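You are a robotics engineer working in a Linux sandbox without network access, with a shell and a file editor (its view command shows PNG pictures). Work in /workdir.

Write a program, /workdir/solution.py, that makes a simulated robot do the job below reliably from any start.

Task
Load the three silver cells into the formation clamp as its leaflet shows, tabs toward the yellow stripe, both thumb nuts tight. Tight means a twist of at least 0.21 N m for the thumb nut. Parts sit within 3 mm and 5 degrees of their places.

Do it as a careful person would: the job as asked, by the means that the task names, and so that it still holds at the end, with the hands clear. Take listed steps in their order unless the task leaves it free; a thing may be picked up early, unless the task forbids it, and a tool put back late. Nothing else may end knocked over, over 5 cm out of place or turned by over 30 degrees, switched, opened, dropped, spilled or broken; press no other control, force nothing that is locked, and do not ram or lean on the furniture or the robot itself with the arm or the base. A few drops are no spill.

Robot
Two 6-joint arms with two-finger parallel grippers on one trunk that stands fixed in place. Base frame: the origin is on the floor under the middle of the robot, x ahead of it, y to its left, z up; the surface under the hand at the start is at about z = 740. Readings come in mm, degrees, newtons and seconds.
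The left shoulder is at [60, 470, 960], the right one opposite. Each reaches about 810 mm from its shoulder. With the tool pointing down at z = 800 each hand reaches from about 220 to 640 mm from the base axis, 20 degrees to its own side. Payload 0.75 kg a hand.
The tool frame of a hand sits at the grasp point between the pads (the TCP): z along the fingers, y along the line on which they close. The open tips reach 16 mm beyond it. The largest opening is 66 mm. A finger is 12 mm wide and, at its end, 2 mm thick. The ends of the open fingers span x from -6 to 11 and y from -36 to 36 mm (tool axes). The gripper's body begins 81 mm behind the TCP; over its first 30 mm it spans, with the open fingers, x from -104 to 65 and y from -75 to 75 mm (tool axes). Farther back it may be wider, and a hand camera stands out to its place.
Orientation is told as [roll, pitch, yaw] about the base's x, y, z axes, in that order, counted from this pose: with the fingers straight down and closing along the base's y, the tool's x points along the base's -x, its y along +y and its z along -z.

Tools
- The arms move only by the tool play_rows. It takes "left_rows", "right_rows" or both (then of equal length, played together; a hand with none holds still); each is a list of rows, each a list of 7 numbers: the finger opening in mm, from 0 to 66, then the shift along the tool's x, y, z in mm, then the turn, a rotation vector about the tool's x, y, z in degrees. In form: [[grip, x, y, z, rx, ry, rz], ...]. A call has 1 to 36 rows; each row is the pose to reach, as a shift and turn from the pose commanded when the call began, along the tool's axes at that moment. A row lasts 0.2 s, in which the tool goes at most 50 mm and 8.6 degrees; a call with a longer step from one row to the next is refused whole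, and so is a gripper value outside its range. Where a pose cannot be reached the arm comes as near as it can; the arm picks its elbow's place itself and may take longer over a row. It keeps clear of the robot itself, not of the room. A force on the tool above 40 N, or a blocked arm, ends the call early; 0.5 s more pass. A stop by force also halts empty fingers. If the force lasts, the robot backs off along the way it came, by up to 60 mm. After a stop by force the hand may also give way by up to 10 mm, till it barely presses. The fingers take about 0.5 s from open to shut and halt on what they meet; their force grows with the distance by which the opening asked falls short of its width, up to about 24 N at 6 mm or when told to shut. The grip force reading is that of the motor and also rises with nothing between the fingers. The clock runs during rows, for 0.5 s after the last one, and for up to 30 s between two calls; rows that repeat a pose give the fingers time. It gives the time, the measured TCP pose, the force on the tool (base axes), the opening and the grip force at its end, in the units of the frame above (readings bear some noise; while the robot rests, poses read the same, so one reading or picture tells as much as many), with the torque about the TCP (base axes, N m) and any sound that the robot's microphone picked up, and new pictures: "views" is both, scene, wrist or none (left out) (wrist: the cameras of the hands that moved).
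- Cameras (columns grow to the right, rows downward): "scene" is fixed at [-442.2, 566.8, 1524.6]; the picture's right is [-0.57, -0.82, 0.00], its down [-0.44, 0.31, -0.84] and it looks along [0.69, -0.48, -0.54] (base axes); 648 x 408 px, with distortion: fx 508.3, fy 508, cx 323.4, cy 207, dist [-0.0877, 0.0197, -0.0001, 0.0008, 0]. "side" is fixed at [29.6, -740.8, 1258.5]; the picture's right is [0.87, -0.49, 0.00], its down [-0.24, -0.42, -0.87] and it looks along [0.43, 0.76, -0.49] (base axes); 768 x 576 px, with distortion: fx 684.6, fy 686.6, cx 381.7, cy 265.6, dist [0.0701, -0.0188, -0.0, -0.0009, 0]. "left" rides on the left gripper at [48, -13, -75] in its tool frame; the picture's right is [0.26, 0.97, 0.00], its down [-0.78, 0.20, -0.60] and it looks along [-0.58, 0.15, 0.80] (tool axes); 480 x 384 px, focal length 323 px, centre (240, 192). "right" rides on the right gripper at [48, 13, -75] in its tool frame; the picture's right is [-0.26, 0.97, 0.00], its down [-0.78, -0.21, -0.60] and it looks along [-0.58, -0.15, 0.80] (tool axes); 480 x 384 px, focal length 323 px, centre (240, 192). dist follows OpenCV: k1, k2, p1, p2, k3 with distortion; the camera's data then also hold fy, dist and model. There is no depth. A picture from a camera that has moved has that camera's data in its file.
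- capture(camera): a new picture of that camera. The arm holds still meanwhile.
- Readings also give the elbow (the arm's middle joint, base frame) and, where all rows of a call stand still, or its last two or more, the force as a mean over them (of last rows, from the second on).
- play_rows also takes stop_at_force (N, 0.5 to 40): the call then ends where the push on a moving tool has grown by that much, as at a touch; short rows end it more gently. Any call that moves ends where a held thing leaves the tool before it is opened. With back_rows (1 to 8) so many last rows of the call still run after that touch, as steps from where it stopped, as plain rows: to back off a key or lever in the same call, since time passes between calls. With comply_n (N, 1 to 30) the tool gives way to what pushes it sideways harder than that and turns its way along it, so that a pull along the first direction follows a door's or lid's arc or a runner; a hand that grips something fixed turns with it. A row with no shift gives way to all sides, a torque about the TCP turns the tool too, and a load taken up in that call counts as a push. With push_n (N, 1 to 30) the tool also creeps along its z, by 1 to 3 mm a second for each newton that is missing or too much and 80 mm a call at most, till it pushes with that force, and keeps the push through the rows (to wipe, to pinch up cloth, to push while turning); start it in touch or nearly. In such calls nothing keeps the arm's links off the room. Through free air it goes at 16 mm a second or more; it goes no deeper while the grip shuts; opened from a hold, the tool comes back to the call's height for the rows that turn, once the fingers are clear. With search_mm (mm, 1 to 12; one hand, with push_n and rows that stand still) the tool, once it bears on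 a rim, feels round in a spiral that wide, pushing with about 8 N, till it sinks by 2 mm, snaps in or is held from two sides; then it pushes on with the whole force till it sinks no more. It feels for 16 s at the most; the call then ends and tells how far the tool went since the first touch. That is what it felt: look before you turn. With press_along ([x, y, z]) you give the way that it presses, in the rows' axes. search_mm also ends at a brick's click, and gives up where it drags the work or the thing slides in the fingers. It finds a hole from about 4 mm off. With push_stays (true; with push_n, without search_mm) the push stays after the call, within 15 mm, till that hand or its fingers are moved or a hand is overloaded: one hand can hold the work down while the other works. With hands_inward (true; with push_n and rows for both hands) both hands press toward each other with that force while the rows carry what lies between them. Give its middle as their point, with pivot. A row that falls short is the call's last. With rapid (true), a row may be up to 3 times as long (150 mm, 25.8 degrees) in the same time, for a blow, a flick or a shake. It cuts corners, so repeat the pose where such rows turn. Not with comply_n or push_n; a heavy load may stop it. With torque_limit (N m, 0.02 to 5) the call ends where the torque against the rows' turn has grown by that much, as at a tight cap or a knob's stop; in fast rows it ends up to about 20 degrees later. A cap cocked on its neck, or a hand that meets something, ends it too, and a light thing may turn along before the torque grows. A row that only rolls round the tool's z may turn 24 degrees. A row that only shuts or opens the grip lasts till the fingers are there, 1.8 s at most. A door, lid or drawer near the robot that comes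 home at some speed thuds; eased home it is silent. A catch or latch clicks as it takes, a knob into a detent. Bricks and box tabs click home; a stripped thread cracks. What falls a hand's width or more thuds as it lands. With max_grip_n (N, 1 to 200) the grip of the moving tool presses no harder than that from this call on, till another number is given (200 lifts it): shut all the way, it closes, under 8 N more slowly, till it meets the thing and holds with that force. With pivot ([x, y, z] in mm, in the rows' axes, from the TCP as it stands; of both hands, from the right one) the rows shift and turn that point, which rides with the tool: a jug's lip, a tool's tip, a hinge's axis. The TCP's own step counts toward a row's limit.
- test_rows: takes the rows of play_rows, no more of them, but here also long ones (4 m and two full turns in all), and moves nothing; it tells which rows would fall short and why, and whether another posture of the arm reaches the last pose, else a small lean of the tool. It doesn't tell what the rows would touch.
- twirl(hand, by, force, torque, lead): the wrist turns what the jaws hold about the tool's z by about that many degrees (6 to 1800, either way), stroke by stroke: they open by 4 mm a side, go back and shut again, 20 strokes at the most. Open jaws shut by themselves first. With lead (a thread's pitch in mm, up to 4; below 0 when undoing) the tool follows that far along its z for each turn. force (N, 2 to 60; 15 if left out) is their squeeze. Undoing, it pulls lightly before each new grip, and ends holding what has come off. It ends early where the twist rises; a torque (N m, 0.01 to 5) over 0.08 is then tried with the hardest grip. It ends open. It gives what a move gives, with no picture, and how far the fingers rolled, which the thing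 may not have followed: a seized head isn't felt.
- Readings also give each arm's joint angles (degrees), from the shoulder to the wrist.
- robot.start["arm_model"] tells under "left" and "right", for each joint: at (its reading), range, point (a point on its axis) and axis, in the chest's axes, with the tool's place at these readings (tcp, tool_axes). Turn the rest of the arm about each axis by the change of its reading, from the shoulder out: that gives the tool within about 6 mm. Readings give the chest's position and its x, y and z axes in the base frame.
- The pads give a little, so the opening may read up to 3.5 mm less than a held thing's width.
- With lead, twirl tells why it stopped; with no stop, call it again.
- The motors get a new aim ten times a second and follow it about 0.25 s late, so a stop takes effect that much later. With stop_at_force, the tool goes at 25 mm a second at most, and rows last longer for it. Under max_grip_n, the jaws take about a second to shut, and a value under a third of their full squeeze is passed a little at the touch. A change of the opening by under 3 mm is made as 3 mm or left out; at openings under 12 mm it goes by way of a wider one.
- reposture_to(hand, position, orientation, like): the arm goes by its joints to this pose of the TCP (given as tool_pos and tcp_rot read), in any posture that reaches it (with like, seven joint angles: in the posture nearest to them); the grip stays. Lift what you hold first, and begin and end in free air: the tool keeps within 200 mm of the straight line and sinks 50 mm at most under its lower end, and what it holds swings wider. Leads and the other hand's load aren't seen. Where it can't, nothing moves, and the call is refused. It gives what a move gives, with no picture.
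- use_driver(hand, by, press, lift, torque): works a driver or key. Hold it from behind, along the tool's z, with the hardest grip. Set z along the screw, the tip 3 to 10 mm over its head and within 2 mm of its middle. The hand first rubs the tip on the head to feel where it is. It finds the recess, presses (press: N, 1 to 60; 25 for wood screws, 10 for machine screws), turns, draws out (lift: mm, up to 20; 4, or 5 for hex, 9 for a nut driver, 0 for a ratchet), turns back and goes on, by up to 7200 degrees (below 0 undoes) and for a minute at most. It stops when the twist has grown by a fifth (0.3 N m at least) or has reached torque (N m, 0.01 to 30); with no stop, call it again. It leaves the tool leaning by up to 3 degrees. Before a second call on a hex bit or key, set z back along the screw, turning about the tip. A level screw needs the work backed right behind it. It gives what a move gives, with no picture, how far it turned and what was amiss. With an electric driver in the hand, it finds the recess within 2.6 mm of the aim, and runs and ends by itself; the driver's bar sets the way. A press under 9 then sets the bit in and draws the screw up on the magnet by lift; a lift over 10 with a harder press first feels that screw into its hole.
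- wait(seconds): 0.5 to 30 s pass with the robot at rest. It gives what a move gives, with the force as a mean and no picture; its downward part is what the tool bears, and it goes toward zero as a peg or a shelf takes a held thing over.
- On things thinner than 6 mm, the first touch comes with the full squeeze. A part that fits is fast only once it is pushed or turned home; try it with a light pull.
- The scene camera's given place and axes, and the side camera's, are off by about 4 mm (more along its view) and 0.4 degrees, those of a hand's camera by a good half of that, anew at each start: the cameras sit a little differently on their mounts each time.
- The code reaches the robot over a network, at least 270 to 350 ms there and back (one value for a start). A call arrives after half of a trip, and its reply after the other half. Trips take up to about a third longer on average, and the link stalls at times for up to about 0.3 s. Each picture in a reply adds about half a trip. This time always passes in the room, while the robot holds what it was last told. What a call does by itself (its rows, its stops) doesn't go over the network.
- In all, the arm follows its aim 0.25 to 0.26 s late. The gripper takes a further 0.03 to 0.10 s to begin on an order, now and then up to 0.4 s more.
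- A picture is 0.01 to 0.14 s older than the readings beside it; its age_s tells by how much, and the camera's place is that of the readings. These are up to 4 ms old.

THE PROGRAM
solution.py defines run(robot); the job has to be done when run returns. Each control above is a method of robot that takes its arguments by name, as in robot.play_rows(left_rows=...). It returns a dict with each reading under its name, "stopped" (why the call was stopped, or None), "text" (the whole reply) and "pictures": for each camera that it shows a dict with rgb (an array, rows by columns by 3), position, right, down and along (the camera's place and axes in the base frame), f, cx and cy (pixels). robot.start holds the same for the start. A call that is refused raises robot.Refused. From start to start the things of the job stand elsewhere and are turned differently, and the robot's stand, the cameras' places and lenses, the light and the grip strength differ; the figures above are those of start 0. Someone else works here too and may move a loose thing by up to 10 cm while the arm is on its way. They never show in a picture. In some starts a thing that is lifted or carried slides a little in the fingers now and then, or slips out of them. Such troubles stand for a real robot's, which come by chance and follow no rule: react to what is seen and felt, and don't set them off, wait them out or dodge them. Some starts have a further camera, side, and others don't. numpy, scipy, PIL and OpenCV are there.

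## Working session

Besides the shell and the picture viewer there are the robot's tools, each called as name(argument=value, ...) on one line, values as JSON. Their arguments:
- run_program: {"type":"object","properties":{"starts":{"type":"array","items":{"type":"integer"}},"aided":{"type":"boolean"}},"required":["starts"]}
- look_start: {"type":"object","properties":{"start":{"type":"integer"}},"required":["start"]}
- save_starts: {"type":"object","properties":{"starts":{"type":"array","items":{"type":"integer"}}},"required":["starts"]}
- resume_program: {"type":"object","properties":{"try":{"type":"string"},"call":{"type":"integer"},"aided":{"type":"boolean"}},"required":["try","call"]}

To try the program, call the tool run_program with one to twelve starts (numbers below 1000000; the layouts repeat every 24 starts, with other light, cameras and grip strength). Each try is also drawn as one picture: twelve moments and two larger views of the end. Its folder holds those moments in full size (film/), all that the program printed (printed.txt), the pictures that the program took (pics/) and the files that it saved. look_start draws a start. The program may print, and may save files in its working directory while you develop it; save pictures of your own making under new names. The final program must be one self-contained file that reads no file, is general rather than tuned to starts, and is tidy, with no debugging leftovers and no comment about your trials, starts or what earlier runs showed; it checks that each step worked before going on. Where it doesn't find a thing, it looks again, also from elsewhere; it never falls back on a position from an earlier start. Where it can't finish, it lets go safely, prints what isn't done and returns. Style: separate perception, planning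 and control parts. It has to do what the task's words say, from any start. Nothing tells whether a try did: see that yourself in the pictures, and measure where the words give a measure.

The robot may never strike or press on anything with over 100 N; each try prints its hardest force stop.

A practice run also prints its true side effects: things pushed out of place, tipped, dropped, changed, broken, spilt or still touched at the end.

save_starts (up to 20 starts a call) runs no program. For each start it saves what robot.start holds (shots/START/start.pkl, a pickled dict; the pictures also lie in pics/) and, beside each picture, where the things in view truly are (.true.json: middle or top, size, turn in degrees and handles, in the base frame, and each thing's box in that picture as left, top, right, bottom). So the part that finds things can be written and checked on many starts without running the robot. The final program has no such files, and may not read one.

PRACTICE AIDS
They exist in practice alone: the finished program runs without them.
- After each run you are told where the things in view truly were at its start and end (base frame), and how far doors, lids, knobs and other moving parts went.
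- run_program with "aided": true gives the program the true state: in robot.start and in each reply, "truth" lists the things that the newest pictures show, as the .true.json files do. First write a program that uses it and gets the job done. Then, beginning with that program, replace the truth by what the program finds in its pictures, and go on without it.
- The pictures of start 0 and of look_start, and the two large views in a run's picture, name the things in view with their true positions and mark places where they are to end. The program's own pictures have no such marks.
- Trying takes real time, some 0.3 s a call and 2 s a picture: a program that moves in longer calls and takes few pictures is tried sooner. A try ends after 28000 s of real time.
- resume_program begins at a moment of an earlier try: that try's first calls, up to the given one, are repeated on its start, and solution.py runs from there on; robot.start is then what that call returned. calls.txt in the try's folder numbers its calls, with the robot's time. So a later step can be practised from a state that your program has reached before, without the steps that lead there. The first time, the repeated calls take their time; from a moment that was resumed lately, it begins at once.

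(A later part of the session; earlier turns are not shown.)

```bash
cd /workdir && ls && wc -l src/*.py && ls bak && diff -r bak/s10 src | head -400
```

```text
bak
build.sh
cache
dev
dump.py
fine.txt
log.txt
pics
runs
shots
solution.py
src
start0
   111 src/a_geometry.py
   319 src/b_models.py
   292 src/c_vision.py
   196 src/c_xsearch.py
    81 src/d_calibration.py
   182 src/e_scene.py
    77 src/f_kinematics.py
   436 src/g_planner.py
   280 src/h_arm.py
   113 src/i_worker.py
   473 src/j_skills.py
  2560 total
s1
s10
s2
s3
s4
s5
s6
s7
s8
s9
src_0115
diff -r bak/s10/b_models.py src/b_models.py
50,52c50,52
<         rings = [along_outline(self.outline, spacing)]
<         rings += [along_outline(hole[::-1], 1.5) for hole in self.holes]
<         self.rim, self.normals = (np.vstack(column) for column in zip(*rings))
---
>         self.rings = np.array([np.insert(self.outline, 2, z, 1) for z in (low, high)])
>         rims = [along_outline(self.outline, spacing)] + [along_outline(hole[::-1], 1.5) for hole in self.holes]
>         self.rim, self.normals = (np.vstack(column) for column in zip(*rims))
diff -r bak/s10/c_vision.py src/c_vision.py
80,81c80,86
<     def silhouette(self, things):
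<         """The pixels that the things take up, the kit board aside."""
---
>     def silhouette(self, things, above=-np.inf, paint=None):
>         """The pixels that the things take up, the kit board aside.
> 
>         What stays under a height is left out, unless it could pass for something of a paint.
>         """
>         solids = [(apply(thing.pose, solid.rings), solid.paint or thing.solids[0].paint)
>                   for thing in things for solid in thing.solids if solid is not BOARD]
83,92c88,93
<         for thing in things:
<             for solid in thing.solids:
<                 if solid is BOARD:
<                     continue
<                 low, high = (self.project(apply(thing.pose, np.insert(solid.outline, 2, z, 1)))
<                              for z in (solid.low, solid.high))
<                 low, high = (np.clip(16 * ring, -1e5, 1e5).astype(np.int32) for ring in (low, high))
<                 sides = np.stack([low, high, np.roll(high, 1, 0), np.roll(low, 1, 0)], 1)
<                 for polygon in [low, high, *sides]:
<                     cv2.fillPoly(mask, [polygon], 1, shift=4)
---
>         for rings, colour in sorted(solids, key=lambda solid: solid[0][..., 2].max()):
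>             counts = rings[..., 2].max() > above or colour == paint or (colour, paint) == ("stripe", "yellow")
>             low, high = np.clip(16 * self.project(rings), -1e5, 1e5).astype(np.int32)
>             sides = np.stack([low, high, np.roll(high, 1, 0), np.roll(low, 1, 0)], 1)
>             for polygon in [low, high, *sides]:
>                 cv2.fillPoly(mask, [polygon], int(counts), shift=4)
diff -r bak/s10/c_xsearch.py src/c_xsearch.py
17c17
<         weight = view.shows(pixels) * (sample(view.silhouette(known), pixels) < 0.5)
---
>         weight = view.shows(pixels) * (sample(view.silhouette(known, grid[0, 0, 2], paint), pixels) < 0.5)
48a49
>     paint, foot = thing.solids[0].paint, apply(thing.pose, SKINS[thing.kind])[:, 2].min()
52,53c53,54
<         clear = widened(shape, 4) & ~view.covered & ~view.silhouette(known)
<         painted = widened(view.paint(thing.solids[0].paint) > 0.5, 2)
---
>         clear = widened(shape, 4) & ~view.covered & ~view.silhouette(known, foot + 2, paint)
>         painted = widened(view.paint(paint) > 0.5, 2)
67c68
<         thing = Thing(kind, relief.laid(kind, frame), ROUGH)
---
>         thing = Thing(kind, relief.laid(kind, frame, -6 * KINDS[kind].round), ROUGH)
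99c100
<     spots = []
---
>     spots, relief = [], Relief(known)
101c102
<         mask = (view.paint("yellow") > 0.5) & ~view.covered & ~widened(view.silhouette(known), 2)
---
>         mask = (view.paint("yellow") > 0.5) & ~view.covered & ~widened(view.silhouette(known, np.inf, "yellow"), 2)
103a105,107
>         for level in np.arange(15, min(POST_TOP, view.camera[2, 3] - 40), 5):
>             higher = view.on_plane(middles, level)
>             points = np.where(relief.under(higher, -6)[:, None] > level - 10, higher, points)
```

```bash
cd /workdir && cat src/a_geometry.py src/b_models.py
```

```text
from dataclasses import dataclass, replace
from itertools import product

import cv2
import numpy as np
from scipy.spatial.transform import Rotation

# ======================================================================
# Geometry (millimetres; poses are 4 x 4 matrices)
# ======================================================================

X_AXIS, Y_AXIS, UP = np.eye(3)
FINGERS_DOWN = np.diag([-1.0, 1.0, -1.0])
TURNED_OVER = np.diag([-1.0, 1.0, -1.0, 1.0])


def pose(position=(0, 0, 0), axes=np.eye(3)):
    out = np.zeros(np.broadcast_shapes(np.shape(position)[:-1], np.shape(axes)[:-2]) + (4, 4))
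    out[..., :3, :3], out[..., :3, 3], out[..., 3, 3] = axes, position, 1
    return out


def inverse(frame):
    return np.linalg.inv(frame)


def apply(frame, points):
    return np.asarray(points, float) @ frame[:3, :3].T + frame[:3, 3]


def unit(vector):
    vector = np.asarray(vector, float)
    return vector / (np.linalg.norm(vector, axis=-1, keepdims=True) + 1e-12)


def rotation(vector):
    """Rotation matrices of rotation vectors in radians."""
    matrices = Rotation.from_rotvec(np.array(vector, float).reshape(-1, 3)).as_matrix()
    return matrices.reshape(np.shape(vector)[:-1] + (3, 3))


def rotation_vector(matrix):
    return Rotation.from_matrix(matrix).as_rotvec()


def turn(axis, degrees):
    return rotation(unit(axis) * np.radians(degrees)[..., None])


def orthonormal(matrix):
    left, _, right = np.linalg.svd(matrix)
    return left @ right


def swing(source, target):
    """Smallest rotation that takes one direction to another."""
    axis = np.cross(source, target)
    return rotation(unit(axis) * np.arctan2(np.linalg.norm(axis), np.dot(source, target)))


def angle_between(first, second):
    return np.degrees(np.arccos(np.clip(np.dot(unit(first), unit(second)), -1, 1)))


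def flat_pose(x, y, z, yaw=0.0):
    return pose((x, y, z), turn(UP, yaw))


def yaw_of(frame):
    return np.degrees(np.arctan2(frame[1, 0] - frame[0, 1], frame[0, 0] + frame[1, 1]))


def tilt_of(frame):
    return angle_between(frame[:3, 2], UP)


def upside_down(frame):
    return tilt_of(frame) > 125


def raised(frame, height):
    return pose((0, 0, height)) @ frame


def nudged(frame, step):
    """The frame shifted by step[:3] and turned about its origin by step[3:], in outer axes."""
    return pose(frame[:3, 3] + step[:3], rotation(step[3:]) @ frame[:3, :3])


def difference(frame, reference):
    """The step for which nudged(reference, step) is the frame."""
    return np.r_[frame[:3, 3] - reference[:3, 3],
                 rotation_vector(frame[:3, :3] @ reference[:3, :3].T)]


def gap(frame, reference):
    """Distance in mm and angle in degrees between two frames."""
    step = difference(frame, reference)
    return np.linalg.norm(step[:3]), np.degrees(np.linalg.norm(step[3:]))


def shortened(vector, length):
    return vector * min(1.0, length / (np.linalg.norm(vector) + 1e-9))


def information(shift, degrees):
    """Inverse covariance of a pose from its spreads along and about the three axes."""
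    spread = np.r_[np.broadcast_to(shift, 3), np.radians(np.broadcast_to(degrees, 3))]
    return np.diag(1 / spread ** 2)


# ======================================================================
# Shapes of the kit. A part's frame is the one it has in the clamp: x away
# from the stripe, y along the posts' line, the origin under its middle.
# ======================================================================


def rectangle(x0, x1, y0, y1):
    return np.array([(x0, y0), (x1, y0), (x1, y1), (x0, y1)], float)


def circle(x, y, radius, corners=32):
    angles = np.arange(corners) * 2 * np.pi / corners
    return np.c_[x + radius * np.cos(angles), y + radius * np.sin(angles)]


def rounded(corners, radius):
    """A right-angled outline with its corners rounded."""
    corners, out = np.array(corners, float), []
    for before, here, after in zip(np.roll(corners, 1, 0), corners, np.roll(corners, -1, 0)):
        back, ahead = unit(before - here), unit(after - here)
        out += [here + radius * (back * (1 - np.sin(a)) + ahead * (1 - np.cos(a)))
                for a in np.linspace(0, np.pi / 2, 4)]
    return np.array(out)


def along_outline(outline, spacing):
    """Evenly spaced points of a closed outline, with the normals to their right."""
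    steps = np.roll(outline, -1, 0) - outline
    ends = np.cumsum(np.linalg.norm(steps, axis=1))
    count = max(12, int(ends[-1] / spacing))
    marks = (np.arange(count) + 0.5) * ends[-1] / count
    side = np.searchsorted(ends, marks)
    heading = unit(steps[side])
    points = np.roll(outline, -1, 0)[side] - heading * (ends[side] - marks)[:, None]
    return points, np.c_[heading[:, 1], -heading[:, 0]]


class Prism:
    """An anticlockwise outline, with holes, between two heights.

    edges says what the camera can follow: "silhouette", "top" (the upper rim alone), "glossy" (the
    silhouette less the walls seen aslant, which act as mirrors), "flanks" (the two sides of a
    cylinder), "round" (silhouette and flanks) or "none".
    """
    LEAST_FACING = {"silhouette": 0, "round": 0, "glossy": 0.5, "top": 1}

    def __init__(self, outline, low, high, paint=None, edges="silhouette", holes=(), spacing=2.5):
        self.outline, self.holes = np.array(outline, float), list(holes)
        self.low, self.high, self.paint, self.edges = low, high, paint, edges
        self.rings = np.array([np.insert(self.outline, 2, z, 1) for z in (low, high)])
        rims = [along_outline(self.outline, spacing)] + [along_outline(hole[::-1], 1.5) for hole in self.holes]
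        self.rim, self.normals = (np.vstack(column) for column in zip(*rims))
        self.corner = self.outline.min(0) - 2
        size = np.ptp(self.outline, axis=0) + 4
        self.grain = max(0.25, size.max() / 700)
        self.plan = np.zeros((size / self.grain).astype(int)[::-1] + 1, np.uint8)
        for ring, value in [(self.outline, 1)] + [(hole, 0) for hole in self.holes]:
            cells = np.round((ring - self.corner) / self.grain * 16).astype(np.int32)
            cv2.fillPoly(self.plan, [cells], value, shift=4)
        self.depth = (cv2.distanceTransform(self.plan, cv2.DIST_L2, 5)
                      - cv2.distanceTransform(1 - self.plan, cv2.DIST_L2, 5)) * self.grain

    def depth_at(self, points):
        """How far inside the outline the points lie in plan; below zero outside it."""
        cells = (points[..., :2] - self.corner) / self.grain
        inside = np.clip(cells, 0, np.array(self.plan.shape[::-1]) - 1)
        index = np.round(inside).astype(int)
        return (self.depth[index[..., 1], index[..., 0]]
                - np.linalg.norm(cells - inside, axis=-1) * self.grain)

    def distance(self, points):
        """Distance of points from the solid; below zero inside it."""
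        beside = -self.depth_at(points)
        beyond = np.maximum(self.low - points[..., 2], points[..., 2] - self.high)
        return (np.hypot(np.maximum(beside, 0), np.maximum(beyond, 0))
                + np.minimum(np.maximum(beside, beyond), 0))

    def hides(self, eye, points, margin):
        """Which points the solid, widened by the margin, hides from the eye."""
        rays = points - eye
        rays[np.abs(rays) < 1e-6] = 1e-6
        lower = np.r_[self.outline.min(0) - max(margin, 0), self.low + 0.2]
        upper = np.r_[self.outline.max(0) + max(margin, 0), self.high - 0.2]
        first, second = (lower - eye) / rays, (upper - eye) / rays
        enter = np.maximum(np.minimum(first, second).max(1), 0)
        leave = np.minimum(np.maximum(first, second).min(1), 1)
        hit = enter < leave
        if hit.any():
            stations = enter[hit, None] + (leave - enter)[hit, None] * np.linspace(0, 1, 7)
            hit[hit] = (self.depth_at(eye + stations[..., None] * rays[hit, None]) > -margin).any(1)
        return hit

    def visible_edges(self, eye):
        """Points, tangents and outward directions of the edges that show from the eye."""
        pieces = [np.zeros((3, 0, 3))]
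        if self.edges in self.LEAST_FACING:
            near, far = self.high, self.low
            if eye[2] < (self.low + self.high) / 2:
                near, far = far, near
            outward = np.insert(self.normals, 2, 0, 1)
            facing = (unit(eye - np.insert(self.rim, 2, near, 1)) * outward).sum(1) > self.LEAST_FACING[self.edges]
            pieces.append([np.c_[self.rim, np.where(facing, far, near)],
                           np.cross(UP, outward), outward])
        if self.edges in ("flanks", "round"):
            middle = self.outline.mean(0)
            radius = np.linalg.norm(self.outline[0] - middle)
            toward = eye[:2] - middle
            spread = np.arccos(min(1.0, radius / (np.linalg.norm(toward) + 1e-9)))
            heights = np.arange(self.low + 1, self.high - 0.5, 2.0)
            for side in (-spread, spread) if spread > 0.6 else ():
                angle = np.arctan2(toward[1], toward[0]) + side
                outward = np.tile([np.cos(angle), np.sin(angle), 0], (len(heights), 1))
                pieces.append([np.c_[middle + radius * outward[:, :2], heights],
                               np.tile(UP, (len(heights), 1)), outward])
        return np.concatenate(pieces, axis=1)


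# The kit's frame lies on top of the kit board, between the posts of the clamp as laid out.
BOARD_HEIGHT = 748.0
TABLE_LEVEL = -8.0
BASE_TOP = 15.0
SHOULDER = 87.5
STUB_FOOT = 90.0
POST_TOP = 104.0
THREAD_START = 99.0
PITCH = 1.25
POSTS_Y = (-70.0, 70.0)
WAIST_Y = -12.0
BAR_REACH = 86.0

BOARD = Prism(rectangle(-190, 150, -320, 320), TABLE_LEVEL, 0, "board", spacing=6)
BASE = Prism(rectangle(-62, 34, -95, 95), 0, BASE_TOP, "steel", "top")
STRIPE = Prism(rectangle(-61, -52, -90, 90), BASE_TOP, BASE_TOP + 0.01, "stripe", "top")
POSTS = [Prism(circle(0, y, radius), low, high, None, "flanks")
         for y in POSTS_Y for radius, low, high in ((3.5, BASE_TOP, STUB_FOOT), (4, STUB_FOOT, POST_TOP - 1))]
RESTS = [Prism(rectangle(x - 20, x + 20, y - 3, y + 3), 0, 8, None, "none")
         for x in (-120, -12, 96) for y in (-213, -137)]

BORES = [circle(0, y, 4.5) for y in POSTS_Y]
TRAY_OUTLINE = rounded([
    (-16, -86), (16, -86), (16, -57), (26, -57), (26, -27), (16.5, -27), (16.5, 3), (26, 3),
    (26, 57), (16, 57), (16, 86), (-16, 86), (-16, 57), (-50, 57), (-50, 3), (-16.5, 3),
    (-16.5, -27), (-26, -27), (-26, -57), (-16, -57)], 3)
FENCES = [(-13, 13, -53, -50), (-37, 13, 50, 53), (-22, -19, -47, -31), (19, 22, -47, -31),
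          (19, 22, 25, 46), (-39, -26, 7, 10), (-47, -44, 28, 35)]
CELL_OUTLINE = rounded([(-18, -49), (18, -49), (18, 49), (-43, 49), (-43, 11), (-18, 11)], 1.5)

SHAPES = {
    "board": [BOARD] + RESTS,
    "base": [BASE, STRIPE] + POSTS,
    "carrier": [Prism(TRAY_OUTLINE, 0, 8, "orange", holes=BORES)]
    + [Prism(rectangle(*fence), 8, 11, None, "none") for fence in FENCES],
    "cell": [Prism(CELL_OUTLINE, 1.8, 2.8, "steel", spacing=2)]
    + [Prism(rectangle(-56, -43, y - 3.5, y + 3.5), 1.7, 2.3, None, "none") for y in (20, 41.5)],
    "plate": [Prism(TRAY_OUTLINE, 0, 8, "blue", "glossy", holes=BORES)],
    "spring": [Prism(circle(0, 0, 8.9), 1, 24, "yellow", spacing=1.2),
               Prism(circle(0, 0, 8.6), 1, 24, "yellow", "flanks")],
    "bar": [Prism(rectangle(-11.88, 11.88, -BAR_REACH, BAR_REACH), 0, 8, "black", holes=BORES)],
    "nut": [Prism(circle(0, 0, 15), 5, 14, "yellow", "round", spacing=1.2),
            Prism(circle(0, 0, 8), 0, 5, "yellow", "round", spacing=1.5)],
}
# A nut's knurl mirrors its surroundings, so close fits go by its matt top instead.
FACES = {"nut": Prism(circle(0, 0, 14.4, 64), 13, 14, None, "top", holes=[circle(0, 0, 4.4)], spacing=1.2)}


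@dataclass(frozen=True)
class Grip:
    """Where a part can be pinched: across that width, along x at yaw 90 and along y at yaw 0.

    A part droops in a weak grip, which is therefore meant for sliding it within reach.
    """
    point: tuple
    width: float
    yaw: float = 90
    cost: float = 0
    final: bool = True
    weak: bool = False


@dataclass(frozen=True)
class Kind:
    """How many there are of a part, and how it is held.

    depth is from grip point to finger tips; slack is how far above its place the part may be let go.
    """
    count: int
    height: float
    span: float
    grips: tuple
    depth: float = 3.5
    squeeze: float = 200
    slack: float = 2.5
    round: bool = False

    @property
    def middle(self):
        return self.height / 2 * UP


TRAY_GRIPS = (Grip((0, WAIST_Y, 4.5), 33), Grip((-37, 30, 4.5), 54, 0, cost=1.5),
              *(Grip((0, y, 4.5), 32, cost=1, final=False, weak=True) for y in (-72, 72)))
KINDS = {
    "carrier": Kind(3, 8, 70, TRAY_GRIPS),
    "cell": Kind(3, 4, 45, (Grip((0, WAIST_Y, 2), 36), Grip((-31, 30, 2), 38, 0, 3, False)), squeeze=12),
    "plate": Kind(1, 8, 70, TRAY_GRIPS),
    "spring": Kind(2, 25, 0, (Grip((0, 0, 14), 17.5),), depth=5, round=True),
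    "bar": Kind(1, 8, 70, (Grip((0, 0, 4.5), 24), *(Grip((0, y, 4.5), 24, cost=2) for y in (-20, 20))), slack=4.5),
    "nut": Kind(2, 14, 0, (Grip((0, 0, 9.5), 30),), depth=5, round=True),
}


def surface_points(solids, spacing):
    """Points spread over the solids' faces."""
    out = []
    for solid in solids:
        low, high = solid.outline.min(0), solid.outline.max(0)
        grid = np.mgrid[low[0]:high[0]:spacing, low[1]:high[1]:spacing].reshape(2, -1).T
        grid = grid[solid.depth_at(grid) > 0.5]
        rim = along_outline(solid.outline, spacing)[0]
        out += [np.insert(grid, 2, z, 1) for z in (solid.low, solid.high)]
        for z in np.linspace(solid.low, solid.high, 2 + int((solid.high - solid.low) / spacing)):
            out.append(np.insert(rim, 2, z, 1))
    return np.vstack(out)


def thinned(points, count):
    return points[::max(1, len(points) // count)]


SKINS = {kind: surface_points(solids, 1.3) for kind, solids in SHAPES.items()}


@dataclass(eq=False)
class Thing:
    """A rigid thing, where it is believed to be, and how firmly (None: for certain)."""
    kind: str
    pose: np.ndarray
    firmness: np.ndarray = None
    placed: bool = False
    wound: float = 0.0
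    twist: float = 0.0
    expected: int = 0
    matched: int = 0

    @property
    def solids(self):
        return SHAPES[self.kind]

    @property
    def agreement(self):
        return self.matched / max(self.expected, 1)


# The hand, in tool axes. Across a finger, y is counted outward from its pad.
FULL_OPENING = 66.0
PINCH = np.array([3.5, 0.0, 16.1])
FINGER_SECTIONS = np.array([  # z, x from, x to, y from, y to
    (-81, -20.0, 20.0, 4.0, 29.0), (-58, -27.4, 27.0, 7.1, 29.0), (-46, -23.2, 27.0, 6.0, 25.0),
    (-36, -19.7, 18.3, 5.0, 25.5), (-20, -14.1, 15.6, 3.4, 18.3), (16.1, -1.4, 8.4, 0.0, 2.3)])
FINGER_EDGES = np.array([[(-19.4, 4.9, -35), (-1.4, 0, 16.1)], [(-1.4, 0, 16.1), (8.4, 0, 16.1)],
                         [(8.4, 2.3, 16.1), (11.6, 9.3, 0)]])
HAND_BOXES = np.array([  # lower and upper corners
    [(-22, -75, -110), (22, 75, -80)], [(20, -25, -97), (65, 25, -72)],
    [(-104, -24, -140), (-54, 24, -92)], [(-60, -24, -140), (0, 24, -110)],
    [(-30, -35, -230), (30, 35, -105)]], float)


def finger_corners(opening, side):
    """The four corners of each section of one finger."""
    return np.array([[(x, side * (opening / 2 + y), z) for x in (x0, x1) for y in (y0, y1)]
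                     for z, x0, x1, y0, y1 in FINGER_SECTIONS])


class Relief:
    """The height of the work area, cell by cell."""
    GRAIN = 2.0
    CORNER = np.array([-360.0, -700.0])
    SIZE = np.array([400, 700])

    def __init__(self, things, ground=TABLE_LEVEL):
        self.heights = np.zeros(self.SIZE, np.float32) + ground
        for thing in things:
            points = apply(thing.pose, SKINS[thing.kind])
            np.maximum.at(self.heights, self.cells(points), points[:, 2])
        self.spread = {0: self.heights}

    @classmethod
    def grid(cls, height):
        """The middles of all cells, at one height."""
        cells = np.indices(cls.SIZE).transpose(1, 2, 0)
        return np.insert(cls.CORNER + (cells + 0.5) * cls.GRAIN, 2, height, 2)

    def cells(self, points):
        cells = np.clip(((points[..., :2] - self.CORNER) / self.GRAIN).astype(int), 0, self.SIZE - 1)
        return cells[..., 0], cells[..., 1]

    def under(self, points, radius=0):
        """The greatest height within that radius of each point; the least for a radius below zero."""
        if radius not in self.spread:
            width = 2 * round(abs(radius) / self.GRAIN) + 1
            disc = cv2.getStructuringElement(cv2.MORPH_ELLIPSE, (width, width))
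            self.spread[radius] = (cv2.dilate if radius > 0 else cv2.erode)(self.heights, disc)
        return self.spread[radius][self.cells(points)]

    def laid(self, kind, frame, radius=0):
        """The pose in which a part, let down from that pose without turning, bears on something."""
        points = apply(frame, SKINS[kind])
        return raised(frame, np.percentile(self.under(points, radius) - points[:, 2], 97))

    def settled(self, kind, frame):
        """The pose in which a part, let down from that pose and free to tip, lies lowest."""
        middle = apply(frame, KINDS[kind].middle)
        tips = rotation(np.radians(np.mgrid[-48:49:4, -48:49:4, 0:1].reshape(3, -1).T))
        points = (apply(frame, thinned(SKINS[kind], 1500)) - middle) @ tips.transpose(0, 2, 1)
        heights = (self.under(points + middle) - points[..., 2]).max(1)
        best = heights.argmin()
        return pose((*middle[:2], heights[best]), tips[best]) @ pose(-middle) @ frame
```

```bash
cd /workdir && cat src/c_vision.py src/c_xsearch.py
```

```text
# ======================================================================
# Perception: pictures, edges and pose fits
# ======================================================================

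EDGE_TRUST = {None: 0.5, "steel": 0.5}
MODEL_ERROR = 0.3


def ramp(values, zero, one):
    return np.clip((values - zero) / (one - zero), 0, 1)


def widened(mask, radius):
    disc = cv2.getStructuringElement(cv2.MORPH_ELLIPSE, (2 * radius + 1,) * 2)
    return cv2.dilate(mask.astype(np.uint8), disc) > 0


def sample(image, places):
    places = places.astype(np.float32)
    return cv2.remap(image.astype(np.float32, copy=False), places[..., 0], places[..., 1],
                     cv2.INTER_LINEAR, borderMode=cv2.BORDER_REPLICATE)


class View:
    """One picture of a hand camera, with its colours told relative to the kit board's."""

    def __init__(self, picture, camera, board_colour, covered):
        self.rgb = picture["rgb"].astype(np.float32)
        self.focal = picture["f"]
        self.centre = np.array([picture["cx"], picture["cy"]]) - 0.5
        self.camera, self.covered = camera, covered
        logs = np.log(cv2.GaussianBlur(self.rgb, (0, 0), 0.7) + 6) - np.log(board_colour + 6)
        self.red, self.blue = logs[..., 0] - logs[..., 1], logs[..., 2] - logs[..., 1]
        self.light = logs.max(2)
        self.paints = {}

    def paint(self, name):
        """For each pixel, how well it agrees with a paint: 0 or less for no, 1 or more for yes."""
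        if name not in self.paints:
            self.paints[name] = self.match_paint(name).astype(np.float32)
        return self.paints[name]

    def match_paint(self, name):
        red, blue, light = self.red, self.blue, self.light
        lit = ramp(light, -2.0, -1.5)
        if name == "orange":
            return ramp(red, 0.08, 0.36) * ramp(blue + 1.6 * red, -0.25, 0.0)
        if name == "blue":
            return ramp(blue - red, 0.85, 1.15) * lit
        if name == "yellow":
            return ramp(blue, -0.15, -0.6) * ramp(blue + 1.6 * red, 0.0, -0.25)
        if name == "stripe":
            return ramp(blue, -0.08, -0.33) * ramp(blue + 1.6 * red, 0.05, -0.15)
        if name == "black":
            return np.clip(0.3 - light, 0, 2.5) / 0.9 * ramp(np.hypot(red, blue), 0.5, 0.3) - 0.7
        warmth = cv2.GaussianBlur(red - blue, (0, 0), 0.8)
        if name == "steel":
            return np.clip(0.05 - warmth, 0, 0.2) / 0.09 * ramp(warmth, -0.45, -0.3) * lit - 0.85
        return ramp(warmth, -0.55, -0.15) * ramp(warmth, 0.5, 0.25) * lit

    def project(self, points):
        local = apply(inverse(self.camera), points)
        return local[..., :2] / np.maximum(local[..., 2:], 1.0) * self.focal + self.centre

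    def rays(self, pixels):
        slopes = (pixels - self.centre) / self.focal
        return np.concatenate([slopes, np.ones_like(slopes[..., :1])], -1) @ self.camera[:3, :3].T

    def on_plane(self, pixels, height):
        rays, eye = self.rays(pixels), self.camera[:3, 3]
        return eye + rays * (height - eye[2]) / np.minimum(rays[..., 2:], -0.05)

    def shows(self, pixels, border=3):
        """Which pixels lie in the picture and clear of the fingers."""
        size = np.array(self.covered.shape[::-1])
        index = np.clip(np.round(pixels), 0, size - 1).astype(int)
        inside = ((pixels >= border) & (pixels <= size - 1 - border)).all(-1)
        return inside & ~self.covered[index[..., 1], index[..., 0]]

    def silhouette(self, things, above=-np.inf, paint=None):
        """The pixels that the things take up, the kit board aside.

        What stays under a height is left out, unless it could pass for something of a paint.
        """
        solids = [(apply(thing.pose, solid.rings), solid.paint or thing.solids[0].paint)
                  for thing in things for solid in thing.solids if solid is not BOARD]
        mask = np.zeros(self.covered.shape, np.uint8)
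        for rings, colour in sorted(solids, key=lambda solid: solid[0][..., 2].max()):
            counts = rings[..., 2].max() > above or colour == paint or (colour, paint) == ("stripe", "yellow")
            low, high = np.clip(16 * self.project(rings), -1e5, 1e5).astype(np.int32)
            sides = np.stack([low, high, np.roll(high, 1, 0), np.roll(low, 1, 0)], 1)
            for polygon in [low, high, *sides]:
                cv2.fillPoly(mask, [polygon], int(counts), shift=4)
        return mask > 0


def hidden(points, eye, things, owner=None):
    """Which points the things hide from the eye; the owner is the thing they lie on."""
    out = np.zeros(len(points), bool)
    for thing in things:
        into = inverse(thing.pose)
        local, local_eye = apply(into, points), apply(into, eye)
        for solid in thing.solids:
            out |= solid.hides(local_eye, local, -0.7 if thing is owner else 0.7)
    return out


def edge_offsets(view, pixels, normals, paint, reach):
    """Where, along each normal, the paint ends (px); NaN where it doesn't within reach."""
    steps = np.arange(-reach - 4, reach + 4.1, 0.5)
    across = np.c_[-normals[:, 1], normals[:, 0]]
    lines = pixels[:, None] + steps[:, None] * normals[:, None]
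    strips = [lines + side * across[:, None] for side in (-1, 0, 1)]
    colours = np.mean([sample(view.rgb, strip) for strip in strips], 0)
    change = np.zeros(lines.shape[:2])
    change[:, 1:-1] = np.linalg.norm(colours[:, 2:] - colours[:, :-2], axis=2)
    if paint:
        match = np.mean([sample(view.paint(paint), strip) for strip in strips], 0)
        total = np.cumsum(match, 1)
        drop = (total[:, 7:-9] - total[:, 2:-14] - total[:, 13:-3] + total[:, 8:-8]) / 5
    else:
        drop = change[:, 8:-8] / 30
    clear = view.shows(lines, 0)
    clear = clear[:, 8:-8] & clear[:, 3:-13] & clear[:, 13:-3]
    merit = np.minimum(drop, 1) * clear * np.exp(-0.5 * (steps[8:-8] / reach) ** 2)
    best, rows = merit.argmax(1), np.arange(len(pixels))
    found = (drop[rows, best] > 0.35) & clear[rows, best]
    near = np.arange(-3, 4)
    window = change[rows[:, None], best[:, None] + 8 + near]
    peak = best + 8 + near[(window * np.exp(-0.5 * (near / 3.0) ** 2)).argmax(1)]
    around = change[rows[:, None], peak[:, None] + np.arange(-2, 3)]
    weights = np.maximum(around - 0.5 * around.max(1, keepdims=True), 1e-6)
    offsets = steps[peak] + 0.5 * (weights @ np.arange(-2, 3)) / weights.sum(1)
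    return np.where(found, offsets, np.nan)


def match_edges(view, thing, scenery, reach):
    """The thing's visible edge points, their normals in the picture and where each was found."""
    eye, rows = view.camera[:3, 3], []
    own_eye = apply(inverse(thing.pose), eye)
    close_fit = thing.kind in FACES and reach <= 5 and unit(own_eye)[2] > 0.35
    for solid in [FACES[thing.kind]] if close_fit else thing.solids:
        if solid.edges == "none":
            continue
        local, tangents, outward = solid.visible_edges(own_eye)
        points = apply(thing.pose, local)
        pixels = view.project(points)
        keep = view.shows(pixels) & (apply(inverse(view.camera), points)[:, 2] > 20)
        if keep.any():
            keep[keep] = ~hidden(points[keep], eye, scenery, thing)
        alike = [other for other in scenery if other is not thing and other.solids[0].paint == solid.paint]
        if keep.any() and solid.paint in ("orange", "yellow"):
            keep[keep] = ~hidden(eye + 4 * (points[keep] - eye), eye, alike)
        if not keep.any():
            continue
        local, pixels = local[keep], pixels[keep]
        heading = view.project(apply(thing.pose, local + tangents[keep])) - pixels
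        normals = unit(np.c_[heading[:, 1], -heading[:, 0]])
        away = view.project(apply(thing.pose, local + outward[keep])) - pixels
        normals *= np.sign((normals * away).sum(1))[:, None]
        offsets = edge_offsets(view, pixels, normals, solid.paint, reach)
        weight = np.clip(np.linalg.norm(heading, axis=1), 0.2, 1.0) * EDGE_TRUST.get(solid.paint, 1)
        targets = (normals * pixels).sum(1) + offsets
        thing.expected += len(local)
        rows.append(np.c_[local, normals, targets, weight][np.isfinite(offsets)])
    return np.vstack(rows) if rows else np.zeros((0, 7))


def edge_equations(view, thing, matches):
    """Misfits in px, and their slopes against a nudge of the thing and of the camera."""
    points, normals = apply(thing.pose, matches[:, :3]), matches[:, 3:5]
    local = apply(inverse(view.camera), points)
    slopes = local[:, :2] / local[:, 2:]
    misfit = (normals * (slopes * view.focal + view.centre)).sum(1) - matches[:, 5]
    pull = np.c_[normals, -(normals * slopes).sum(1)] * view.focal / local[:, 2:]
    pull = pull @ view.camera[:3, :3].T
    by_thing = np.c_[pull, np.cross(points - thing.pose[:3, 3], pull)]
    by_camera = -np.c_[pull, np.cross(points - view.camera[:3, 3], pull)]
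    return misfit, by_thing, by_camera


def fit_poses(views, things, scenery, camera_firmness=None, reaches=(8, 4, 2.5)):
    """Moves the things, as far as their firmness allows, onto the edges in the views.

    With a camera_firmness, the camera of the only view moves too. Returns the covariance of
    the camera's pose followed by those of the things.
    """
    def frames():
        return [views[0].camera] + [thing.pose for thing in things]

    priors = frames()
    firmness = [camera_firmness] + [thing.firmness for thing in things]
    for reach in reaches:
        for thing in things:
            thing.expected = 0
        matches = [(view, n, match_edges(view, thing, scenery, reach))
                   for view in views for n, thing in enumerate(things, 1)]
        for tolerance in (reach, 0.6 * reach, 0.4 * reach):
            normal, gradient = np.zeros((6 * len(priors),) * 2), np.zeros(6 * len(priors))
            for n, (frame, firm) in enumerate(zip(frames(), firmness)):
                block = slice(6 * n, 6 * n + 6)
                normal[block, block] = information(1e-4, 1e-4) if firm is None else firm
                gradient[block] = normal[block, block] @ difference(frame, priors[n])
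            for thing in things:
                thing.matched = 0
            for view, n, match in matches:
                misfit, by_thing, by_camera = edge_equations(view, things[n - 1], match)
                blur = np.hypot(1, MODEL_ERROR * np.linalg.norm(by_thing[:, :3], axis=1))
                weight = match[:, 6] / (blur * (1 + (misfit / (tolerance * blur)) ** 2)) ** 2
                slopes, index = np.c_[by_camera, by_thing], np.r_[0:6, 6 * n:6 * n + 6]
                normal[np.ix_(index, index)] += slopes.T @ (slopes * weight[:, None])
                gradient[index] += slopes.T @ (misfit * weight)
                things[n - 1].matched += int((np.abs(misfit) < 1.25 * blur).sum())
            step = -np.linalg.solve(normal, gradient).reshape(-1, 6)
            if camera_firmness is not None:
                views[0].camera = nudged(views[0].camera, step[0])
            for thing, move in zip(things, step[1:]):
                if thing.firmness is not None:
                    thing.pose = nudged(thing.pose, move)
    covariance = np.linalg.inv(normal)
    return [covariance[n:n + 6, n:n + 6] for n in range(0, len(normal), 6)]


def fit_part(view, part, scenery, reaches):
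    """Fits one part; a bar also from guesses along its length, till one of its ends is found."""
    start = part.pose
    for shift in (0, -7, 7, -14, 14, -21, 21) if part.kind == "bar" else ():
        trial = Thing("bar", start @ pose(shift * Y_AXIS), part.firmness)
        others = [trial if thing is part else thing for thing in scenery]
        fit_poses([view], [trial], others, reaches=reaches)
        at_end = np.abs(match_edges(view, trial, others, 2.5)[:, 1]) > BAR_REACH - 0.1
        if at_end.sum() > 5:
            part.pose = start @ pose(shift * Y_AXIS)
            break
    fit_poses([view], [part], scenery, reaches=reaches)


def board_colour(picture):
    """The kit board's colour in a picture that shows much of it."""
    rgb = cv2.blur(picture["rgb"], (5, 5)).reshape(-1, 3).astype(float)
    logs = np.log(rgb + 6)
    tint = np.c_[logs[:, 0] - logs[:, 1], logs[:, 2] - logs[:, 1]]
    chosen = (np.abs(tint - (0.05, -0.1)).max(1) < 0.2) & (rgb[:, 1] > 70)
    for radius in (0.08, 0.05, 0.03, 0.03):
        if not chosen.any():
            return None
        middle = np.median(tint[chosen], 0)
        chosen = (np.linalg.norm(tint - middle, axis=1) < radius) & (rgb[:, 1] > 70)
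    return np.median(rgb[chosen], 0) if chosen.mean() > 0.02 else None


def finger_cover(picture, mount, opening, margin=4):
    """The pixels that the fingers take up."""
    cover = np.zeros(picture["rgb"].shape[:2], np.uint8)
    for side in (-1, 1):
        local = apply(inverse(mount), finger_corners(opening, side)[1:])
        pixels = local[..., :2] / np.maximum(local[..., 2:], 2) * picture["f"]
        pixels += (picture["cx"], picture["cy"])
        for pair in zip(pixels, pixels[1:]):
            cv2.fillConvexPoly(cover, cv2.convexHull(np.vstack(pair).astype(np.int32)), 1)
    return widened(cover, margin)


def mount_from_fingers(shots, mount, colour):
    """The camera's place on the hand, from the fingers' outlines in (picture, opening) pairs."""
    views = [View(picture, mount, colour, np.zeros(picture["rgb"].shape[:2], bool))
             for picture, _ in shots]
    shift = np.zeros(3)
    for reach in (20, 14, 8, 4, 2.5):
        slopes, misfits = [], []
        for view, (_, opening), side in ((v, s, side) for v, s in zip(views, shots) for side in (-1, 1)):
            view.camera = pose(shift) @ mount
            inside = view.project(np.array([0, side * (opening / 2 + 4), -5]))
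            for start, end in (FINGER_EDGES + (0, opening / 2, 0)) * (1, side, 1):
                points = start + np.linspace(0.12, 0.88, 14)[:, None] * (end - start)
                pixels = view.project(points)
                normal = unit((pixels[-1] - pixels[0])[::-1] * (1, -1))
                normals = np.tile(normal * np.sign(normal @ (pixels[0] - inside)), (14, 1))
                offsets = edge_offsets(view, pixels, normals, "black", reach)
                rows = np.c_[points, normals, (normals * pixels).sum(1) + offsets]
                misfit, _, by_camera = edge_equations(view, Thing("", np.eye(4)),
                                                      rows[np.isfinite(offsets)])
                slopes.append(by_camera[:, :3])
                misfits.append(misfit)
        slopes, misfits, step = np.vstack(slopes), np.hstack(misfits), np.zeros(3)
        for tolerance in (reach, 0.5 * reach, 0.3 * reach):
            weighted = slopes.T / (1 + ((misfits + slopes @ step) / tolerance) ** 2) ** 2
            step = -np.linalg.solve(weighted @ slopes + np.eye(3), weighted @ misfits + shift)
        shift += step
    return pose(shift) @ mount


# ======================================================================
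# Perception: finding things whose place is not known
# ======================================================================

FLAT = information((12, 12, 0.15), (0.1, 0.1, 20))
ROUGH = information((12, 12, 4), (0.01, 0.01, 20))
ASKEW = information((12, 12, 1.5), (6, 6, 20))
SEARCH_GRID = Relief.grid(0)[50:290, 110:590]
CLAMP_GRID = Relief.grid(0)[110:250, 260:440]


def plan_evidence(views, paint, grid, known):
    """Seen from above, for or against a paint at each grid point: from -1 to 1, 0 if unseen."""
    total, weights = 0, 1e-12
    for view in views:
        pixels = view.project(grid)
        weight = view.shows(pixels) * (sample(view.silhouette(known, grid[0, 0, 2], paint), pixels) < 0.5)
        weight = weight / np.sum((grid - view.camera[:3, 3]) ** 2, -1)
        total = total + weight * (2 * np.clip(sample(view.paint(paint), pixels), 0, 1) - 1)
        weights = weights + weight
    return (total / weights).astype(np.float32)


def stencil(solid, frame, grain):
    """A filter that answers 1 to a solid's outline filled with its paint and ringed by others."""
    reach = int((np.linalg.norm(solid.outline, axis=1).max() + 10) / grain)
    offsets = (np.indices((2 * reach + 1,) * 2).transpose(1, 2, 0) - reach) * grain
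    depth = solid.depth_at(offsets @ frame[:2, :2])
    inside, ring = depth > 0, (depth < -2) & (depth > -10)
    return ((inside / inside.sum() - ring / ring.sum()) / 2).astype(np.float32)


def best_outline(views, solids, grid, known, yaws=range(0, 360, 5), attitude=np.eye(4)):
    """The score and flat pose of the best match of some solids' outlines on a grid."""
    grain = grid[1, 0, 0] - grid[0, 0, 0]
    evidence = [plan_evidence(views, solid.paint, grid + solid.high * UP, known) for solid in solids]
    best = (-np.inf, None)
    for yaw in yaws:
        frame = flat_pose(0, 0, 0, yaw) @ attitude
        score = np.mean([cv2.filter2D(plan, -1, stencil(solid, frame, grain), borderType=cv2.BORDER_CONSTANT)
                         for plan, solid in zip(evidence, solids)], 0)
        if score.max() > best[0]:
            best = score.max(), pose(grid[np.unravel_index(score.argmax(), score.shape)]) @ frame
    return best


def fitness(views, thing, known):
    """How well a fitted part's edges agree, and its silhouettes and the patches of its paint cover each other."""
    paint, foot = thing.solids[0].paint, apply(thing.pose, SKINS[thing.kind])[:, 2].min()
    common = either = 0
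    for view in views:
        shape = view.silhouette([thing])
        clear = widened(shape, 4) & ~view.covered & ~view.silhouette(known, foot + 2, paint)
        painted = widened(view.paint(paint) > 0.5, 2)
        painted = ~widened(~painted, 2)
        common += (shape & painted & clear).sum()
        either += ((shape | painted) & clear).sum()
    return (common / (either + 30) + thing.agreement) / 2


def best_fit(views, guesses, known, relief):
    """Of (kind, level pose) guesses, the part that fits the views best, with its score.

    A part is taken to lie level and the right way up unless something else fits clearly better.
    """
    fitted = []
    for kind, frame in guesses:
        thing = Thing(kind, relief.laid(kind, frame, -6 * KINDS[kind].round), ROUGH)
        fit_poses(views, [thing], known + [thing], reaches=(12, 6))
        level = thing.pose
        odd = 0.04 * (tilt_of(level) > 45 and kind != "spring")
        on_top, beside = (relief.laid(kind, level, radius) for radius in (0, -6))
        options, tipped = [(on_top, FLAT, odd)], relief.settled(kind, level)
        if KINDS[kind].round and gap(on_top, beside)[0] > 2:
            options.append((beside, FLAT, odd + 0.02))
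        if gap(tipped, level)[1] > 3:
            options.append((tipped, ASKEW, odd + 0.03))
        for start, firmness, handicap in options:
            thing = Thing(kind, start, firmness)
            thing.firmness = np.linalg.inv(fit_poses(views, [thing], known + [thing], reaches=(6, 4, 2.5))[1])
            score = fitness(views, thing, known) - handicap
            fitted.append((score if thing.agreement > 0.4 else 0, thing))
    return max(fitted, key=lambda pair: pair[0])


def find_flat_part(views, kind, known, relief):
    """A carrier, cell, plate or bar that is not among the known things, or None."""
    attitudes = [np.eye(4)] if kind == "bar" else [np.eye(4), TURNED_OVER]
    for grid in (SEARCH_GRID, CLAMP_GRID + 30 * UP, CLAMP_GRID + 60 * UP):
        matches = [best_outline(views, SHAPES[kind][:1], grid, known, attitude=attitude) for attitude in attitudes]
        guesses = [(kind, frame) for score, frame in matches if score > 0.3]
        score, thing = best_fit(views, guesses, known, relief) if guesses else (0, None)
        if score > 0.5:
            return thing
    return None


def yellow_spots(views, known):
    """Where yellow patches of the size of a spring or nut lie, the most often seen first."""
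    spots, relief = [], Relief(known)
    for view in views:
        mask = (view.paint("yellow") > 0.5) & ~view.covered & ~widened(view.silhouette(known, np.inf, "yellow"), 2)
        _, _, stats, middles = cv2.connectedComponentsWithStats(widened(mask, 1).astype(np.uint8))
        points = view.on_plane(middles, 5)
        for level in np.arange(15, min(POST_TOP, view.camera[2, 3] - 40), 5):
            higher = view.on_plane(middles, level)
            points = np.where(relief.under(higher, -6)[:, None] > level - 10, higher, points)
        areas = stats[:, 4] * np.sum((points - view.camera[:3, 3]) ** 2, 1) / view.focal ** 2
        spots += list(points[(areas > 180) & (areas < 1400) & (BOARD.depth_at(points) > -110)
                             & (points[:, 0] < 205)])
    spots, middles = np.reshape(spots, (-1, 3)), []
    while len(spots):
        near = np.linalg.norm(spots[:, None] - spots, axis=2) < 18
        group = near[near.sum(1).argmax()]
        middles.append(spots[group].mean(0))
        spots = spots[~group]
    return middles


def find_round_part(views, spot, kinds, known, relief):
    """The spring or nut, standing or not, that lies at a spot, with its score."""
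    attitudes = {"spring": [(0, 0)] + [(yaw, 90) for yaw in range(0, 180, 45)],
                 "nut": [(0, 0), (0, 180)] + [(yaw, 90) for yaw in range(0, 360, 60)]}
    guesses = [(kind, flat_pose(*spot, yaw) @ pose(axes=turn(X_AXIS, tilt)) @ pose(-KINDS[kind].middle))
               for kind in kinds for yaw, tilt in attitudes[kind]]
    views = [view for view in views if view.shows(view.project(spot))]
    return best_fit(views, guesses, known, relief) if views else (0, None)


def table_depths(view):
    """For each pixel, how far inside the kit board's outline its ray meets the table's level."""
    pixels = np.indices(view.covered.shape)[::-1].transpose(1, 2, 0)
    return BOARD.depth_at(view.on_plane(pixels, TABLE_LEVEL))


def table_tint(views):
    """The table's colour, from the strip of it that runs round the kit board."""
    strips = [~view.covered & (np.abs(table_depths(view) + 18) < 12) for view in views]
    return np.median(np.vstack([np.c_[view.red[strip], view.blue[strip]] for view, strip in zip(views, strips)]), 0)


def sight_lines(view, known, table):
    """For each pixel, 1 if it shows the bare table, the kit board or one of the known things; else 0."""
    tint = np.dstack([view.red, view.blue])
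    clear = (table_depths(view) > -12) & (np.linalg.norm(tint, axis=2) < 0.2)
    clear |= np.linalg.norm(tint - table, axis=2) < 0.2
    for thing in known:
        shape = view.silhouette([thing])
        clear |= widened(shape, 3) & widened(shape & (view.paint(thing.solids[0].paint) > 0.5), 8)
    return ~widened(~clear, 1)


class Clutter:
    """What lies beside the kit and is no part of it: the space that no view has seen through."""
    LEVELS = np.r_[0, 30:100:10]

    def __init__(self):
        self.looks = np.zeros((len(self.LEVELS), *Relief.SIZE), np.int16)
        self.free, self.table = self.looks > 0, None

    def carve(self, view, known):
        clear = sight_lines(view, known, self.table)
        for looks, free, level in zip(self.looks, self.free, self.LEVELS):
            pixels = view.project(Relief.grid(TABLE_LEVEL + level))
            seen = view.shows(pixels)
            looks += seen
            free |= seen & (sample(clear, pixels) > 0.5)

    def tiers(self):
        """Heights to allow for where the bare table does not show, with the overhangs up to each level."""
        grid = Relief.grid(TABLE_LEVEL)
        bare = (BOARD.depth_at(grid) > -6) | (grid[..., 0] < BOARD.outline[:, 0].min()) | self.free[0]
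        foreign = widened(~widened(bare, 6), 6)
        inward = cv2.distanceTransform(foreign.astype(np.uint8), cv2.DIST_L2, 5) * Relief.GRAIN
        beyond = grid[..., 0] - BOARD.outline[:, 0].max()
        tiers = [np.minimum(1.5 * inward, np.where(beyond > 50, 270, 100))]
        around = widened(foreign & (beyond < 0), 25)
        for looks, free, level in zip(self.looks[1:], self.free[1:], self.LEVELS[1:]):
            hull = around & (looks >= 2) & ~free
            tiers.append(np.maximum(tiers[-1], (level + 8) * widened(~widened(~hull, 4), 6)))
        return TABLE_LEVEL + np.array(tiers, np.float32)


class Undercut:
    """Like a relief, but a point may lie under what overhangs it, and no margin is kept round the clutter."""
    HEADROOM = 8.0

    def __init__(self, things, tiers):
        disc = cv2.getStructuringElement(cv2.MORPH_ELLIPSE, (9, 9))
        self.reliefs = [Relief(things, cv2.erode(ground, disc)) for ground in tiers]

    def under(self, points, radius=0):
        tier = np.searchsorted(TABLE_LEVEL + Clutter.LEVELS[:-1] - self.HEADROOM, points[..., 2])
        return np.choose(tier, [relief.under(points, radius) for relief in self.reliefs])
```

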